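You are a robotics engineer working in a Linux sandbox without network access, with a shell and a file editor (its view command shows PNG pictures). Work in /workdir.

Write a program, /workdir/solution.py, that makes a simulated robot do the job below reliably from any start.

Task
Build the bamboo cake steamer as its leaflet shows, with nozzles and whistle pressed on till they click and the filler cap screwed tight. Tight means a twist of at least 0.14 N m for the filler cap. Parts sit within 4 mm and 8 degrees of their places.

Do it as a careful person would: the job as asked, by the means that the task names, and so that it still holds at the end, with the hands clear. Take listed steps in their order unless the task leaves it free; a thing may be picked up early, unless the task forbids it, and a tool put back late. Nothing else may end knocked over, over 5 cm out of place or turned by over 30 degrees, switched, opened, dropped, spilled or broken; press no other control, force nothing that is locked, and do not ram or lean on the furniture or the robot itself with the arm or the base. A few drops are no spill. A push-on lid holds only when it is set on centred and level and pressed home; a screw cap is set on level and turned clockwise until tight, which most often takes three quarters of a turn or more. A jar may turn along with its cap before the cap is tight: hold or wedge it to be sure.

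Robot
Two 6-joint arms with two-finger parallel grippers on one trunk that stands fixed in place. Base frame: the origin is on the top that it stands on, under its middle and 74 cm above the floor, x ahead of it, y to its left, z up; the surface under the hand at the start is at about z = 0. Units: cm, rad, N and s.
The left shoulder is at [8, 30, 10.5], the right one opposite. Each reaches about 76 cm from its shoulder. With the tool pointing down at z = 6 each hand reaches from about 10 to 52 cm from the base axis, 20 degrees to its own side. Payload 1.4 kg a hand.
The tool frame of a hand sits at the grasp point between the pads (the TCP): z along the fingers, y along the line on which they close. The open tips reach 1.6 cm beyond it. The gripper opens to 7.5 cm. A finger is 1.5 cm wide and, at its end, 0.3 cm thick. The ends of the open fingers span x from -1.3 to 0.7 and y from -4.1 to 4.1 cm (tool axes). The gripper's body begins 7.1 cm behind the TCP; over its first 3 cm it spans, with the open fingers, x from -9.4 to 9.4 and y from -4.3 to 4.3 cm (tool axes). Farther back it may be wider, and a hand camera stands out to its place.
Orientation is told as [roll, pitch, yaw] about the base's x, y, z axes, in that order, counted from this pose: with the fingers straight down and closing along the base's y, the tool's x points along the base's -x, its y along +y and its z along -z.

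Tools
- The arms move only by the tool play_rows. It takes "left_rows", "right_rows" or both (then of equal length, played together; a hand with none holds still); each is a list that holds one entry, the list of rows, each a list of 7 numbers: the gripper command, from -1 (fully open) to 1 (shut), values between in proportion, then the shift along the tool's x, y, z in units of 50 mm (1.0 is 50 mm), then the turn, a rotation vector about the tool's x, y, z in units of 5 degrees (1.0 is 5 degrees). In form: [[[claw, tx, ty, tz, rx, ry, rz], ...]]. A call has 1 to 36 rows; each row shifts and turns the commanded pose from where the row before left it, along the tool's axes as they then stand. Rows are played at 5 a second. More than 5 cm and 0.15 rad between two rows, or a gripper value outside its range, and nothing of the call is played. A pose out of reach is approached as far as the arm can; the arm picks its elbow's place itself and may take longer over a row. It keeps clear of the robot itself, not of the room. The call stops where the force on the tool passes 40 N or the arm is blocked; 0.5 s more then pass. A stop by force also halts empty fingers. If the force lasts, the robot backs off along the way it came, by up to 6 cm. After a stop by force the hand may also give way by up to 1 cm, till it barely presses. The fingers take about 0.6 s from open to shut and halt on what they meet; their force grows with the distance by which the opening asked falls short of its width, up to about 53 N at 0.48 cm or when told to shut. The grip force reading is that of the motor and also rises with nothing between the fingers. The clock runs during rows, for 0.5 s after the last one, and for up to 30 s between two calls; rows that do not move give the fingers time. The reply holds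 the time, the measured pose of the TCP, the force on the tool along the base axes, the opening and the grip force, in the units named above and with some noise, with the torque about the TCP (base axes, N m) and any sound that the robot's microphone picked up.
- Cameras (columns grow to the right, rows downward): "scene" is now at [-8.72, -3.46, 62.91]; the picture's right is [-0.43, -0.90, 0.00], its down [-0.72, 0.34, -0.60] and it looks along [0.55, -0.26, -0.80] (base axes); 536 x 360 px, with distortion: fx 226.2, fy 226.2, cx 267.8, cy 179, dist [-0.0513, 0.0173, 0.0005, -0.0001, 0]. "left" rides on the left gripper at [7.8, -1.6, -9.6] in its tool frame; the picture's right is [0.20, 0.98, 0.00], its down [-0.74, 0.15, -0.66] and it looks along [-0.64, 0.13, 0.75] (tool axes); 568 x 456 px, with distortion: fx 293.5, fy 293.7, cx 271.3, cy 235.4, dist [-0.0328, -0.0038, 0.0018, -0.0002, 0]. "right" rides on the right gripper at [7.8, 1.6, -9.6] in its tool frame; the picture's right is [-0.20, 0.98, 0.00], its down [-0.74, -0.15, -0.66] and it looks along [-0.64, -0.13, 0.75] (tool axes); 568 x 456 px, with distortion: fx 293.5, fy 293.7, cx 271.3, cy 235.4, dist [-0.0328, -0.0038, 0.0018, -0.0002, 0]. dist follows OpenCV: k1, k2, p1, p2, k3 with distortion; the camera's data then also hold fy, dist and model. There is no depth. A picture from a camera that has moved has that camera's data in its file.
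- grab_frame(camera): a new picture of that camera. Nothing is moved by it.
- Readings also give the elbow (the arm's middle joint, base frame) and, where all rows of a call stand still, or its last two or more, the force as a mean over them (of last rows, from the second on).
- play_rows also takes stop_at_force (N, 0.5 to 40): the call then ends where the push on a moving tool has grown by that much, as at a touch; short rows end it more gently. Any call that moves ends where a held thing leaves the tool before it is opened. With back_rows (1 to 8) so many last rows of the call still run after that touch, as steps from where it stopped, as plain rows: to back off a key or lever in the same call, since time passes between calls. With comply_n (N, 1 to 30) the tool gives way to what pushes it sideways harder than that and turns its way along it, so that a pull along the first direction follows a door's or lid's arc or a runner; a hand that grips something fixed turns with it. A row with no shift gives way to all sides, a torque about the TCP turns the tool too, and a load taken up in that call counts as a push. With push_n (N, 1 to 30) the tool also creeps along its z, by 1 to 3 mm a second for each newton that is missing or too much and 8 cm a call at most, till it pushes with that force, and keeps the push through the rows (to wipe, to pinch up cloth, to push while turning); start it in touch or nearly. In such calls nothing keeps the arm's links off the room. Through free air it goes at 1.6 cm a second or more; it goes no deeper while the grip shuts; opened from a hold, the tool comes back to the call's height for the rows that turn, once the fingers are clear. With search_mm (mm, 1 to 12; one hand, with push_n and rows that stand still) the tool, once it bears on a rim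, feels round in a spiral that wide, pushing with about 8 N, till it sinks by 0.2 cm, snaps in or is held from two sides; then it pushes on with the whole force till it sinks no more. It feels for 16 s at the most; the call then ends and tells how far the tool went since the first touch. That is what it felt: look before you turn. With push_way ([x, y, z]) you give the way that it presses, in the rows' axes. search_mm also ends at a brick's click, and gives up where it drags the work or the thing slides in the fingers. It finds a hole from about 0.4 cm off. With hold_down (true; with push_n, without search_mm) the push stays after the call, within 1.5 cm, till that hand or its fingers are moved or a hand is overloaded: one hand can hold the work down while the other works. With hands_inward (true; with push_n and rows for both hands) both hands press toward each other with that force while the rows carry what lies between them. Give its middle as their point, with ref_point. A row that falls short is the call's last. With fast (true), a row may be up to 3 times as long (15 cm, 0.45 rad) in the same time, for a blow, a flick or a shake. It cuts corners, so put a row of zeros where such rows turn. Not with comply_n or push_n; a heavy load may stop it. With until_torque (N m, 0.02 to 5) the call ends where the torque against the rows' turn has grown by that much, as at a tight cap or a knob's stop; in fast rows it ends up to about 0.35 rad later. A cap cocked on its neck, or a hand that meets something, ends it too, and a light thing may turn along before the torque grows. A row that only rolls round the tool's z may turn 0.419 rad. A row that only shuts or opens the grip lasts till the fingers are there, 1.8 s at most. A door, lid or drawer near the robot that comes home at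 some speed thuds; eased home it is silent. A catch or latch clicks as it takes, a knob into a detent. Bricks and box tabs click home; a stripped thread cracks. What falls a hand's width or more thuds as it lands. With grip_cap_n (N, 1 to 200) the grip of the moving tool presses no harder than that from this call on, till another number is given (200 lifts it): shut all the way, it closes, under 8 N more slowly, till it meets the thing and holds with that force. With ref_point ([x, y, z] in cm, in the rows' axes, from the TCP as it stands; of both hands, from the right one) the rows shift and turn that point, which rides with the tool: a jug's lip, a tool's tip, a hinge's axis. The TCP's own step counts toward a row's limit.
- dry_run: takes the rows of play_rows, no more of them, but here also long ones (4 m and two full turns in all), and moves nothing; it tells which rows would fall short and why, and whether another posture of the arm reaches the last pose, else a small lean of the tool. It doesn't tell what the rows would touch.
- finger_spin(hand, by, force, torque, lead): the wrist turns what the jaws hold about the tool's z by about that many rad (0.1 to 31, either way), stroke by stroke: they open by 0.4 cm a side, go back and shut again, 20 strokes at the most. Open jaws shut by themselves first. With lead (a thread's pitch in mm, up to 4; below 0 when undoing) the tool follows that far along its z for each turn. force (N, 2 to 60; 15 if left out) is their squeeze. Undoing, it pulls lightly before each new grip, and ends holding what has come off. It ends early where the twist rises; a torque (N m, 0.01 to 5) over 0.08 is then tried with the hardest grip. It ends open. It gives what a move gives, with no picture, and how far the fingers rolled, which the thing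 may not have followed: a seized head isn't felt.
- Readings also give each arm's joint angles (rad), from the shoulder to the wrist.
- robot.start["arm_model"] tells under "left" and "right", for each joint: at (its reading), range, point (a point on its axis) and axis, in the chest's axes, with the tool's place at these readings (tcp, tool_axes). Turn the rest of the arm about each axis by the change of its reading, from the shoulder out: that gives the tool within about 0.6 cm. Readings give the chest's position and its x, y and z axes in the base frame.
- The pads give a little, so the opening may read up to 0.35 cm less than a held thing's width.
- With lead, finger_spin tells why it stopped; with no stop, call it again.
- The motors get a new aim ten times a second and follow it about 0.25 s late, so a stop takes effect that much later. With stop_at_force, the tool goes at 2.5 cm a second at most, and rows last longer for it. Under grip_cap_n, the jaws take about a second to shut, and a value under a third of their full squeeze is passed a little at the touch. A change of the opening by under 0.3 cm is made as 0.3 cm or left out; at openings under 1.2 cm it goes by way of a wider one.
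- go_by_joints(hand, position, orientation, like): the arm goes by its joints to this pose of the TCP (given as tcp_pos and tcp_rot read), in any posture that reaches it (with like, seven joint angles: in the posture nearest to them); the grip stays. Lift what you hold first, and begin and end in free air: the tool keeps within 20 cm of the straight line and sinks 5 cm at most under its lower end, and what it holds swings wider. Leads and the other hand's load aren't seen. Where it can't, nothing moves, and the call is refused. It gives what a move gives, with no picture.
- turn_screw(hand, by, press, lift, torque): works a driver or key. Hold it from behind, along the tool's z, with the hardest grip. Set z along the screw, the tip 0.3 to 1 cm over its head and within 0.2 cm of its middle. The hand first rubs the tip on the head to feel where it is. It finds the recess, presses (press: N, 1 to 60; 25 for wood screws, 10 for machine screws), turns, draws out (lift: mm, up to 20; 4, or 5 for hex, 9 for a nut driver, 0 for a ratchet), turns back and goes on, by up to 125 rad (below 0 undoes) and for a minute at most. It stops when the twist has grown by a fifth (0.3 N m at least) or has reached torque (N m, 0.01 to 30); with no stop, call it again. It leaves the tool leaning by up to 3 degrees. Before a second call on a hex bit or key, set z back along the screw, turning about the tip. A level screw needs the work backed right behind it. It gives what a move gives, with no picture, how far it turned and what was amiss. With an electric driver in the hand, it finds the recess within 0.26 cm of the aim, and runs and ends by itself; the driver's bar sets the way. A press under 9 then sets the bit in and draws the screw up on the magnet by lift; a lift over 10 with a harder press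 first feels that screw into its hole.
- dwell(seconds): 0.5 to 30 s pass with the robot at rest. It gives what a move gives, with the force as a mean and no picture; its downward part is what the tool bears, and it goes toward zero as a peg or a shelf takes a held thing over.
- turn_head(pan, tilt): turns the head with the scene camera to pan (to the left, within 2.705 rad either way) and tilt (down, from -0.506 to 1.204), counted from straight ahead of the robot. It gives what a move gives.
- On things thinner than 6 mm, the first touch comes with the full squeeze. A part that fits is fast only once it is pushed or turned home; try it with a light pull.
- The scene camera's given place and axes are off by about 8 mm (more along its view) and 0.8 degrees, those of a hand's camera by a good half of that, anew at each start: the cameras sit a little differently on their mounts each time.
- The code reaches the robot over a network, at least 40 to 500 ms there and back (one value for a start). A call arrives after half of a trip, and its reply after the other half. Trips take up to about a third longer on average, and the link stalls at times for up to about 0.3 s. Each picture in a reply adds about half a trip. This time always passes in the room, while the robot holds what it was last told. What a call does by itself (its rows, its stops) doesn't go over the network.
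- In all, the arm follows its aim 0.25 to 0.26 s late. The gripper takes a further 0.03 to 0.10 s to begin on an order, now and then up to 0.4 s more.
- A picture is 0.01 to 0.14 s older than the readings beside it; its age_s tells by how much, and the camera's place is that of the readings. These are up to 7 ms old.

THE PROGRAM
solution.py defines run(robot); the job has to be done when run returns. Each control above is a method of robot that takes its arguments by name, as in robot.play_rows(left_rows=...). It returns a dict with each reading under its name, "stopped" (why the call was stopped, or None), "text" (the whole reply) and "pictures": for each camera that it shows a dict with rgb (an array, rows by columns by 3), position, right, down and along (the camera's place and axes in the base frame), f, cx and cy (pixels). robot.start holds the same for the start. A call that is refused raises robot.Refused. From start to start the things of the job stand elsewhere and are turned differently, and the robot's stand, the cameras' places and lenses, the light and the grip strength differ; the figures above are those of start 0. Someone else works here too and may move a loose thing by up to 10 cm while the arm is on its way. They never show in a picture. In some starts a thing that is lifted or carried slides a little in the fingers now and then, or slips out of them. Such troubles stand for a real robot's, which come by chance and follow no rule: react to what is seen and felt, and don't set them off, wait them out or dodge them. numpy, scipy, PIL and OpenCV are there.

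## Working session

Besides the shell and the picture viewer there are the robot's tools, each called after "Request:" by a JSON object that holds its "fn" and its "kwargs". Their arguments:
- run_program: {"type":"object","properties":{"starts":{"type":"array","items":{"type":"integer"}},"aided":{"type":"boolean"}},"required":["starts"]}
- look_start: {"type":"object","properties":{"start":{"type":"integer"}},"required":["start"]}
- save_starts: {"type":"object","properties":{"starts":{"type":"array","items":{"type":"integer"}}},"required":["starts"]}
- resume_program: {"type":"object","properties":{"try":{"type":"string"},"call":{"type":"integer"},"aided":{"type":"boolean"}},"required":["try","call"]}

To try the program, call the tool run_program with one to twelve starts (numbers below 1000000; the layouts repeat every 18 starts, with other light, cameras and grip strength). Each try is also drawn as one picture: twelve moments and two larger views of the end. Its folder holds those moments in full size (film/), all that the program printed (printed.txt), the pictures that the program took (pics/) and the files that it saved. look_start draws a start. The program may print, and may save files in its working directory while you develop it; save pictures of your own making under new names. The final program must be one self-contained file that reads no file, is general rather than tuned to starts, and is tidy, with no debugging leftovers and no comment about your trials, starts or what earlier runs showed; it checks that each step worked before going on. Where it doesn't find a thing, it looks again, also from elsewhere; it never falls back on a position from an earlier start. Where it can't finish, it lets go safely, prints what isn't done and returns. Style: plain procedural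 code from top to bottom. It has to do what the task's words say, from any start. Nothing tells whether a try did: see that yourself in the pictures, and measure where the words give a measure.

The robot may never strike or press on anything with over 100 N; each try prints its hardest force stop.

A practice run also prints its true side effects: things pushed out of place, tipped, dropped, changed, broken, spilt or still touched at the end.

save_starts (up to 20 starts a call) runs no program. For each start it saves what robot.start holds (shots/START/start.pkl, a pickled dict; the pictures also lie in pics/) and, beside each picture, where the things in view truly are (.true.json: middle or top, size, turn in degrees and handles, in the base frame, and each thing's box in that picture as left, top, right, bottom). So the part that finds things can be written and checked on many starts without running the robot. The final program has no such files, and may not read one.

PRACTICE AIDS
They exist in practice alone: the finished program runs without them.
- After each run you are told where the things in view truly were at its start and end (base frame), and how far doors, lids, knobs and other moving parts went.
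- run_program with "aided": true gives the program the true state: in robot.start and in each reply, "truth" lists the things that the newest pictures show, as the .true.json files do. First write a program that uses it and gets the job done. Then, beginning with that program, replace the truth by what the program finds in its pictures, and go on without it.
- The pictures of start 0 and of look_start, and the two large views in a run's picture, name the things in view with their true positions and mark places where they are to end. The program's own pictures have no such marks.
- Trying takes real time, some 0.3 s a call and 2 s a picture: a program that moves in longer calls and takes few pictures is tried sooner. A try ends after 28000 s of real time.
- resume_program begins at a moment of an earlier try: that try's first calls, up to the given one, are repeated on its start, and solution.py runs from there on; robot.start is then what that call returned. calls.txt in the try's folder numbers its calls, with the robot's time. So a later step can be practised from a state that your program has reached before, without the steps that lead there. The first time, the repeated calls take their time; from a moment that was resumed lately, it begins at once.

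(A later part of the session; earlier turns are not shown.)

View /workdir/v/a.png

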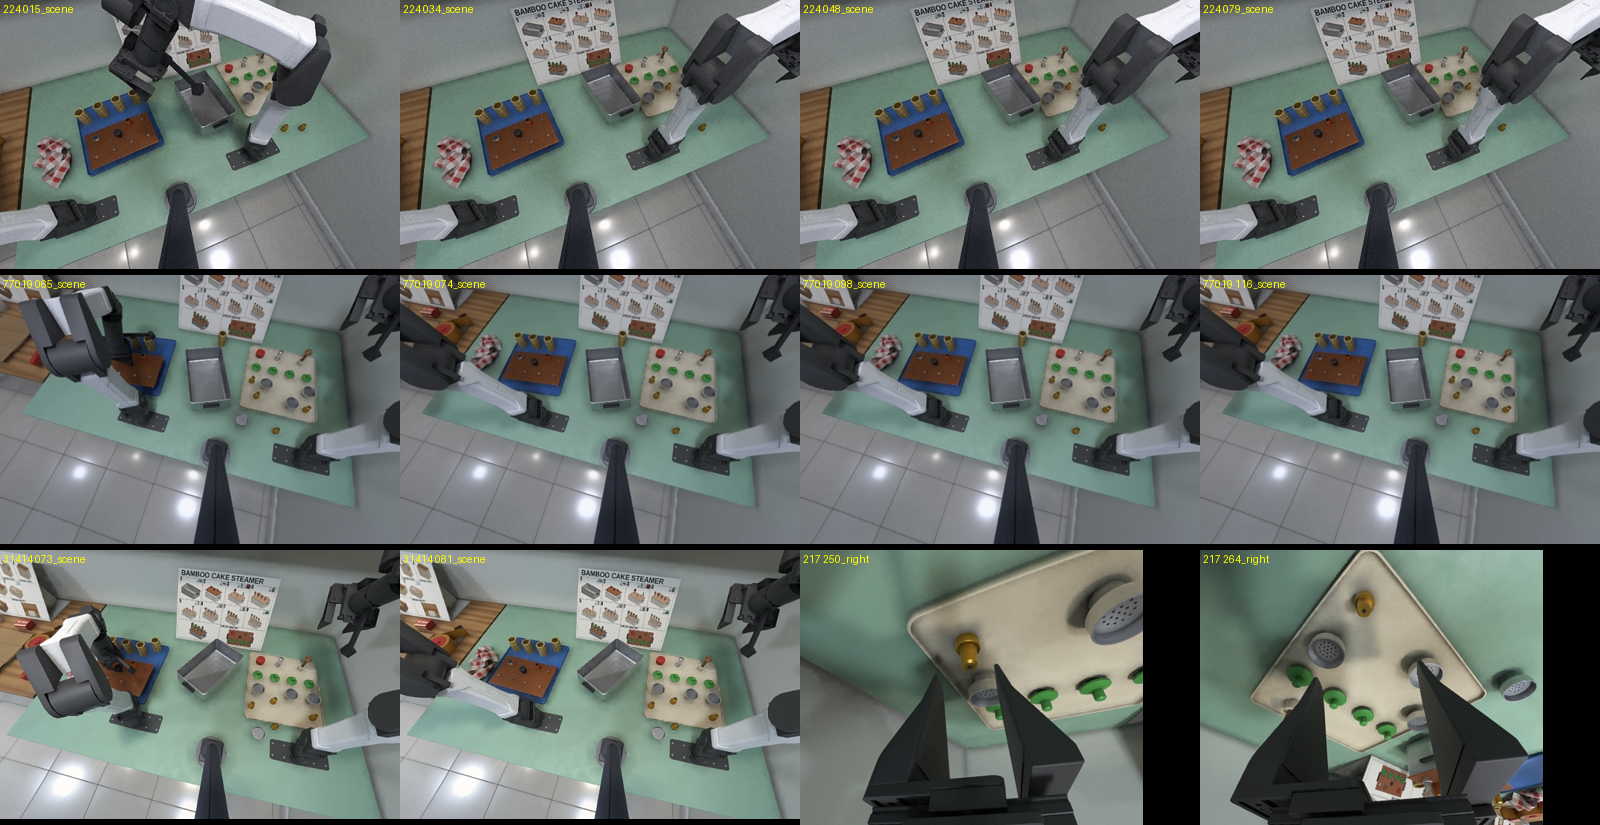

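```bash
cd /workdir && sed -n 45,125p runs/040_start77019/calls.txt | tr '\n' ';'; echo; sed -n 52,75p runs/040_start31414/calls.txt | tr '\n' ';'; echo; grep -l -E "SETBACK" runs/0{23,25,28,29,36}_*/out.txt | wc -l; grep -h -B6 -E "SETBACK.*(deck|cut short)" runs/0{20,23,25,29}_*/out.txt | cut -c1-220 | head -60
```

```text
45 88.5 s play_rows;46 88.5 s grab_frame;47 91.2 s play_rows;48 92.1 s play_rows;49 93.5 s play_rows;50 94.9 s play_rows;51 94.9 s grab_frame;52 96.9 s dry_run;53 98.7 s play_rows;54 100.0 s play_rows;55 101.6 s play_rows;56 102.1 s dry_run;57 106.7 s play_rows;58 106.8 s grab_frame;59 111.3 s play_rows;60 111.8 s dry_run;61 116.6 s play_rows;62 116.6 s grab_frame;63 119.3 s play_rows;64 120.7 s play_rows;65 122.0 s play_rows;66 122.1 s grab_frame;67 125.5 s dry_run;68 127.0 s play_rows;69 127.1 s grab_frame;70 128.2 s play_rows;71 128.3 s grab_frame;72 129.4 s play_rows;73 131.0 s play_rows;74 132.2 s play_rows;75 133.6 s play_rows;76 133.7 s grab_frame;77 134.4 s dry_run;78 139.2 s play_rows;79 139.2 s grab_frame;80 140.8 s dry_run;81 147.6 s play_rows;82 147.8 s grab_frame;83 149.3 s play_rows;84 150.0 s dry_run;85 153.8 s play_rows;86 153.9 s grab_frame;87 156.6 s play_rows;88 158.1 s play_rows;89 159.5 s play_rows;90 160.9 s play_rows;91 162.5 s play_rows;92 163.1 s dry_run;93 167.7 s play_rows;94 167.8 s grab_frame;95 172.6 s play_rows;96 173.2 s dry_run;97 180.1 s play_rows;98 180.2 s grab_frame;99 182.8 s play_rows;100 183.8 s play_rows;101 185.2 s play_rows;102 186.6 s play_rows;103 186.6 s grab_frame;104 188.5 s dry_run;105 196.3 s play_rows;106 204.1 s play_rows;107 207.8 s play_rows;108 207.9 s grab_frame;109 209.2 s play_rows;110 209.3 s grab_frame;111 210.5 s play_rows;112 211.5 s play_rows;113 212.4 s play_rows;114 214.4 s play_rows;115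 215.8 s play_rows;116 217.2 s play_rows;117 217.2 s grab_frame;118 218.2 s dry_run;119 226.0 s play_rows;120 227.4 s play_rows;121 227.8 s dry_run;122 230.6 s play_rows;123 230.7 s grab_frame;124 233.4 s play_rows;125 234.8 s play_rows;
52 98.6 s play_rows;53 98.7 s grab_frame;54 101.4 s play_rows;55 102.4 s play_rows;56 103.8 s play_rows;57 105.2 s play_rows;58 105.2 s grab_frame;59 107.2 s dry_run;60 108.8 s play_rows;61 110.1 s play_rows;62 111.7 s play_rows;63 112.2 s dry_run;64 116.4 s play_rows;65 116.5 s grab_frame;66 120.8 s play_rows;67 121.3 s dry_run;68 127.5 s play_rows;69 127.6 s grab_frame;70 130.3 s play_rows;71 131.7 s play_rows;72 133.1 s play_rows;73 133.1 s grab_frame;74 135.0 s dry_run;75 141.6 s play_rows;
43
       trail [0. 0. 0.] [0. 0. 0.] tool (30.29 23.58 12.61 y-86 l161.9) held (31.54 23.18 8.74 y83 l0.3)
 pressed 5  1.54 [-0.04 -0.04] 
 #164 t268 play l n2  [28.38, 23.64, 12.28] F [-0.4, 1.3, -4.8] M [-0.02, 0.04, 0.02] o 2.68 g 53.4  
      trail [ 0.05 -0.02 -0.  ] [-0.01 -0.04 -0.  ] tool (30.33 23.56 13.30 y-86 l161.9) held (31.58 23.16 9.43 y83 l0.3)
 #165 t269 play l n2  [28.37, 23.6, 12.65] F [0.1, 0.4, -4.2] M [-0.02, 0.03, 0.02] o 2.68 g 53.4  
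      trail [ 0.05 -0.06  0.01] [-0.03 -0.09 -0.  ] tool (30.30 23.53 13.67 y-86 l161.9) held (31.56 23.13 9.80 y83 l0.3)
 SETBACK the deck does not go home
--
       trail [ 0.19 -0.27  0.04] [-0.46 -0.21  0.19] tool (31.78 -3.89 3.55 y-51 l160.0) 
  #232 t471 play l n4  [31.8, -4.91, 7.31] F [-0.9, 1.2, 0.5] M [0.01, 0.0, 0.0] o 4.58 g 49.7  
       trail [ 0.15 -0.15 -0.12] [-0.24 -0.16  0.23] tool (31.74 -3.75 6.79 y-51 l160.3) held (31.85 -3.88 3.65 y-1 l0.2)
 LINE UP
  #233 t473 play l n18  [29.58, -1.88, 14.97] F [-0.7, 0.2, -0.6] M [0.0, -0.06, 0.02] o 0.0 g 38.7 stopped in row 5 (left hand): the held thing left the tool 
       trail [0. 0. 0.] [0. 0. 0.] tool (29.53 -0.79 14.48 y-51 l160.3) held (29.65 -0.92 11.34 y-1 l0.3)
  SETBACK a move was cut short
--
#197 LOOK scene dec1:73/0 cup16:66/0 cup12:72/0 cup8:75/0 cap2:76/1 cup20:65/0 sto14:60/0 sto10:64/0 sto6:67/0 sto18:61/0 tub17:78/0 tub9:81/0 tub5:82/0 tub13:78/0 noz15:43/1 noz11:34/3 noz19:57/0 noz7:26/1 rod3:47/0 whi
==== FIT nozzle call 197 cpu 40
 plan 15.2 (27.34 4.64 8.26 y-32 l0.1)
 TAKE right noz19 (13.97 -21.72 0.00 y1 l0.0) grip (13.82 -21.55 3.37 y-49 l165.0)
  #198 t423 play r n15  [13.54, -20.47, 7.47] F [0.2, -0.4, -0.3] M [-0.03, 0.01, -0.03] o 4.15 g 0.0  {'right hand out of reach, approached as far as the arm can': "row 13 (row 13: the arm would meet the robot's body; s
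       trail [0. 0. 0.] [0. 0. 0.] tool (12.68 -20.07 7.43 y-48 l164.9) 
  SETBACK a move was cut short
--
#200 LOOK scene dec1:73/0 cup16:66/0 cup12:71/0 cup8:74/0 cap2:75/0 cup20:63/0 sto14:60/0 sto10:65/0 sto6:67/0 sto18:61/0 tub17:78/1 tub9:81/0 tub5:82/0 tub13:78/0 noz15:42/0 noz11:33/3 noz19:56/0 noz7:25/0 rod3:47/0 whi
==== FIT nozzle call 200 cpu 42
 plan 17.1 (27.35 4.64 8.26 y-32 l0.0)
 TAKE right noz19 (13.97 -21.72 0.00 y1 l0.0) grip (14.15 -21.86 3.37 y141 l165.0)
  #201 t434 play r n26  [16.59, -23.53, 7.69] F [0.5, 0.1, 0.1] M [-0.01, 0.01, 0.0] o 4.15 g 0.1  {'right hand out of reach, approached as far as the arm can': "row 24 (row 24: the arm would meet the robot's body; short
       trail [0. 0. 0.] [0. 0. 0.] tool (16.12 -23.05 7.69 y138 l165.7) 
  SETBACK a move was cut short
--
 rel (9.90 -3.70 1.02 y-50 l0.5)
==== FIT nozzle call 142 cpu 36
 plan 5.1 (27.44 19.57 8.24 y83 l0.0)
 TAKE left noz7 (0.32 -12.73 0.00 y-1 l0.0) grip (0.20 -12.53 3.37 y-61 l165.0)
  #143 t330 play l n21  [9.49, -7.29, 9.84] F [19.5, -7.1, 19.0] M [2.29, 3.43, -0.86] o 4.14 g 0.1  {'left hand out of reach, approached as far as the arm can': "row 16 (row 16: the arm would meet the robot's body; shor
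       trail [0. 0. 0.] [0. 0. 0.] tool (7.75 -8.94 9.57 y-58 l164.1) 
  SETBACK a move was cut short
--
       trail [ 0.1   0.09 -0.27] [ 0.27  0.03 -0.24] tool (-0.06 -12.85 3.36 y18 l155.0) 
  #168 t382 play r n4  [1.02, -13.22, 6.75] F [0.0, -0.8, -1.1] M [0.0, -0.01, -0.03] o 1.46 g 53.6  
       trail [ 0.14  0.04 -0.31] [ 0.27  0.02 -0.24] tool (-0.02 -12.89 6.72 y18 l155.0) held (0.38 -12.76 3.36 y-2 l0.0)
 LINE UP
  #169 t383 play r n19  [2.14, -10.47, 10.46] F [-1.4, 0.7, 0.1] M [-0.01, 0.01, 0.05] o 1.46 g 53.4 stopped in row 6 (right hand): the arm was blocked {'the right forearm leant on something, up to 10 N': '', 'stops so f
       trail [0. 0. 0.] [0. 0. 0.] tool (1.22 -10.09 10.45 y25 l159.6) held (1.41 -10.17 7.07 y5 l5.5)
  SETBACK a move was cut short
--
  #46 t110 play l n5 {'stop_at_force': 8} [28.55, 45.85, 4.22] F [-0.4, -0.2, 0.8] M [0.01, 0.0, 0.0] o 5.27 g 0.1  
       trail [-0.06 -0.02  0.03] [-0.01  0.11 -0.22] tool (28.15 46.30 4.32 y-36 l159.8) 
  #47 t112 play l n3  [28.55, 45.85, 4.19] F [0.2, 0.5, 0.2] M [-0.02, 0.05, 0.0] o 2.69 g 50.8  
       trail [-0.06 -0.02  0.  ] [-0.01  0.11 -0.28] tool (28.15 46.30 4.29 y-36 l159.8) 
  #48 t113 play l n4  [28.76, 45.82, 7.57] F [-0.7, 0.1, -0.4] M [-0.01, 0.04, -0.02] o 0.0 g 37.0 stopped in row 4 (left hand): the held thing left the tool 
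       trail [0. 0. 0.] [0. 0. 0.] tool (28.31 46.29 7.69 y-36 l159.7) held (27.34 46.25 3.81 y-95 l0.1)
  SETBACK the deck has slipped out of the fingers
```

```bash
cd /workdir && cat > solution.py <<'E'
def run(robot):
    s = robot.start
    print(s["stopped"], "| opening", s["left_opening"], "| force", s["left_force"], "| tcp", s["left_tcp_pos"], "| heard", s.get("heard"))
E
```

```text
(no output)
```

Request:
{"fn": "resume_program", "kwargs": {"try": "040_start77019", "call": 53}}

```text
start 77019: the program ran to its end; ended at 99 s after 0 calls; force stops 0; side effects: none; picture: runs/041_start77019/film.png
truly, at the start (base frame, cm): steamer boiler middle [27.6, 10.0, 4.0], turned 21.0 degrees; steam deck middle [24.5, 42.2, 2.6], turned -85.0 degrees; sieve cup middle [31.8, -13.9, 2.0], turned 97.0 degrees; bamboo tube middle [38.5, 54.2, 3.5], turned -85.0 degrees; tube stopper middle [40.3, -9.2, 2.0], turned -90.0 degrees; sieve cup middle [14.4, -6.8, 1.6], turned 162.0 degrees; bamboo tube middle [39.1, 47.0, 3.5], turned -85.0 degrees; tube stopper middle [40.3, -16.4, 2.0], turned -90.0 degrees; sieve cup middle [25.6, -24.4, 2.0], turned 3.0 degrees; bamboo tube middle [39.8, 39.9, 3.5], turned -85.0 degrees; tube stopper middle [40.3, -23.6, 2.0], turned -90.0 degrees; sieve cup middle [32.3, -30.8, 2.0], turned -90.0 degrees; bamboo tube middle [51.1, 8.5, 3.1], turned -94.0 degrees; tube stopper middle [40.3, -30.8, 2.0], turned -90.0 degrees; push rod middle [48.1, -28.0, 4.5], turned -90.0 degrees; steam nozzle middle [13.8, -20.0, 1.6], turned 4.0 degrees
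truly, at the end (base frame, cm): steamer boiler middle [27.6, 10.0, 4.0], turned 21.0 degrees; steam deck middle [27.2, 42.4, 2.6], turned -84.0 degrees; sieve cup middle [31.8, -13.9, 2.0], turned 97.0 degrees; bamboo tube middle [38.5, 54.2, 3.5], turned -85.0 degrees; tube stopper middle [40.3, -9.2, 2.0], turned -90.0 degrees; sieve cup middle [14.4, -6.8, 1.6], turned 162.0 degrees; bamboo tube middle [39.1, 47.0, 3.5], turned -85.0 degrees; tube stopper middle [40.3, -16.4, 2.0], turned -90.0 degrees; sieve cup middle [25.6, -24.4, 2.0], turned 3.0 degrees; bamboo tube middle [39.8, 39.9, 3.5], turned -85.0 degrees; tube stopper middle [40.3, -23.6, 2.0], turned -90.0 degrees; sieve cup middle [32.3, -30.8, 2.0], turned -90.0 degrees; bamboo tube middle [51.1, 8.5, 3.1], turned -94.0 degrees; tube stopper middle [40.3, -30.8, 2.0], turned -90.0 degrees; push rod middle [48.1, -28.0, 4.5], turned -90.0 degrees; steam nozzle middle [13.8, -20.0, 1.6], turned 4.0 degrees
stopped in row 6 (left hand): the held thing left the tool; the commanded pose is now the measured one | opening 0.0 | force [-0.6, 0.2, 0.1] | tcp [27.33, 41.34, 16.81] | heard None
```

Request:
{"fn": "resume_program", "kwargs": {"try": "040_start31414", "call": 60}}

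```text
start 31414: the program ran to its end; ended at 109 s after 0 calls; force stops 0; side effects: none; picture: runs/042_start31414/film.png
truly, at the start (base frame, cm): steamer boiler middle [32.1, 6.0, 4.0], turned 149.0 degrees; steam deck middle [22.1, 42.8, 2.6], turned -92.0 degrees; sieve cup middle [27.3, -14.2, 2.0], turned -90.0 degrees; bamboo tube middle [37.4, 53.2, 3.5], turned -92.0 degrees; tube stopper middle [35.3, -14.2, 2.0], turned -90.0 degrees; sieve cup middle [9.8, -15.1, 1.6], turned -8.0 degrees; bamboo tube middle [37.2, 46.0, 3.5], turned -92.0 degrees; tube stopper middle [35.3, -21.4, 2.0], turned -90.0 degrees; sieve cup middle [27.6, -27.2, 2.0], turned 82.0 degrees; bamboo tube middle [37.0, 38.8, 3.5], turned -92.0 degrees; tube stopper middle [35.3, -28.6, 2.0], turned -90.0 degrees; sieve cup middle [27.3, -35.8, 2.0], turned -90.0 degrees; bamboo tube middle [40.8, 33.2, 3.5], turned -82.0 degrees; tube stopper middle [35.3, -35.8, 2.0], turned -90.0 degrees; push rod middle [43.1, -33.0, 4.5], turned -90.0 degrees; steam nozzle middle [24.1, -20.8, 2.0], turned 29.0 degrees
truly, at the end (base frame, cm): steamer boiler middle [32.1, 6.0, 4.0], turned 149.0 degrees; steam deck middle [23.3, 42.6, 2.6], turned -94.0 degrees; sieve cup middle [27.3, -14.2, 2.0], turned -90.0 degrees; bamboo tube middle [37.4, 53.1, 3.5], turned -92.0 degrees; tube stopper middle [35.3, -14.2, 2.0], turned -90.0 degrees; sieve cup middle [9.8, -15.1, 1.6], turned -8.0 degrees; bamboo tube middle [37.1, 45.9, 3.5], turned -92.0 degrees; tube stopper middle [35.3, -21.4, 2.0], turned -90.0 degrees; sieve cup middle [27.6, -27.2, 2.0], turned 82.0 degrees; bamboo tube middle [37.0, 38.8, 3.5], turned -92.0 degrees; tube stopper middle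 [35.3, -28.6, 2.0], turned -90.0 degrees; sieve cup middle [27.3, -35.8, 2.0], turned -90.0 degrees; bamboo tube middle [40.8, 33.2, 3.5], turned -82.0 degrees; tube stopper middle [35.3, -35.8, 2.0], turned -90.0 degrees; push rod middle [43.1, -33.0, 4.5], turned -90.0 degrees; steam nozzle middle [24.1, -20.8, 2.0], turned 29.0 degrees
stopped in row 6 (left hand): the held thing left the tool; the commanded pose is now the measured one | opening 0.0 | force [-0.3, -1.2, -0.7] | tcp [23.42, 43.63, 16.14] | heard None
```

```bash
cd /workdir && cp /tmp/final_039.py solution.py && md5sum solution.py runs/040_start217/solution.py runs/039_start198/solution.py
```

```text
7716be16d144a13bc4f84b78f7fe4661  solution.py
7716be16d144a13bc4f84b78f7fe4661  runs/040_start217/solution.py
7716be16d144a13bc4f84b78f7fe4661  runs/039_start198/solution.py
```

```bash
cd /workdir && sed -n 1,30p solution.py; grep -n -i -E "\b(trial|debug|todo|earlier run|layout|aided|truth)\b|print\(|open\(|imwrite|\.save\(|^class |^import|^from" solution.py; python3 -c "import ast;ast.parse(open('solution.py').read());print('ok')"; md5sum solution.py
```

```text
"""Builds the bamboo cake steamer in the order of its leaflet.

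Lengths are in cm, angles in rad, forces in N. A pose is a 4 x 4 matrix.
"""
import itertools
from types import SimpleNamespace as Record

import cv2
import numpy as np
from scipy.ndimage import map_coordinates
from scipy.optimize import linear_sum_assignment
from scipy.spatial import ConvexHull
from scipy.spatial.transform import Rotation


# ---------------------------------------------------------------- poses

DEG = np.pi / 180
UP = np.array([0.0, 0.0, 1.0])


def turn(vector):
    vector = np.array(vector, float)
    return Rotation.from_rotvec(vector.reshape(-1, 3)).as_matrix().reshape(vector.shape + (3,))


def turn_vector(axes):
    return Rotation.from_matrix(axes).as_rotvec()


5:import itertools
6:from types import SimpleNamespace as Record
8:import cv2
9:import numpy as np
10:from scipy.ndimage import map_coordinates
11:from scipy.optimize import linear_sum_assignment
12:from scipy.spatial import ConvexHull
13:from scipy.spatial.transform import Rotation
665:        trial = nudged(pose, step)
666:        pixels, normals = edge_pixels(view, trial, edges)
668:        slope = np.einsum("ni,nij->nj", normals, pixel_flow(view, trial, edges))
1093:    go_back_to(job, max(trials, key=lambda trial: trial[0])[1])
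1094:    return max(trial[0] for trial in trials) > 0
1140:class Setback(Exception):
1149:        print("Setback:", setback)
2120:    print("Not done: " + ", ".join(tasks) if tasks else "The steamer is built.")
ok
7716be16d144a13bc4f84b78f7fe4661  solution.py
```

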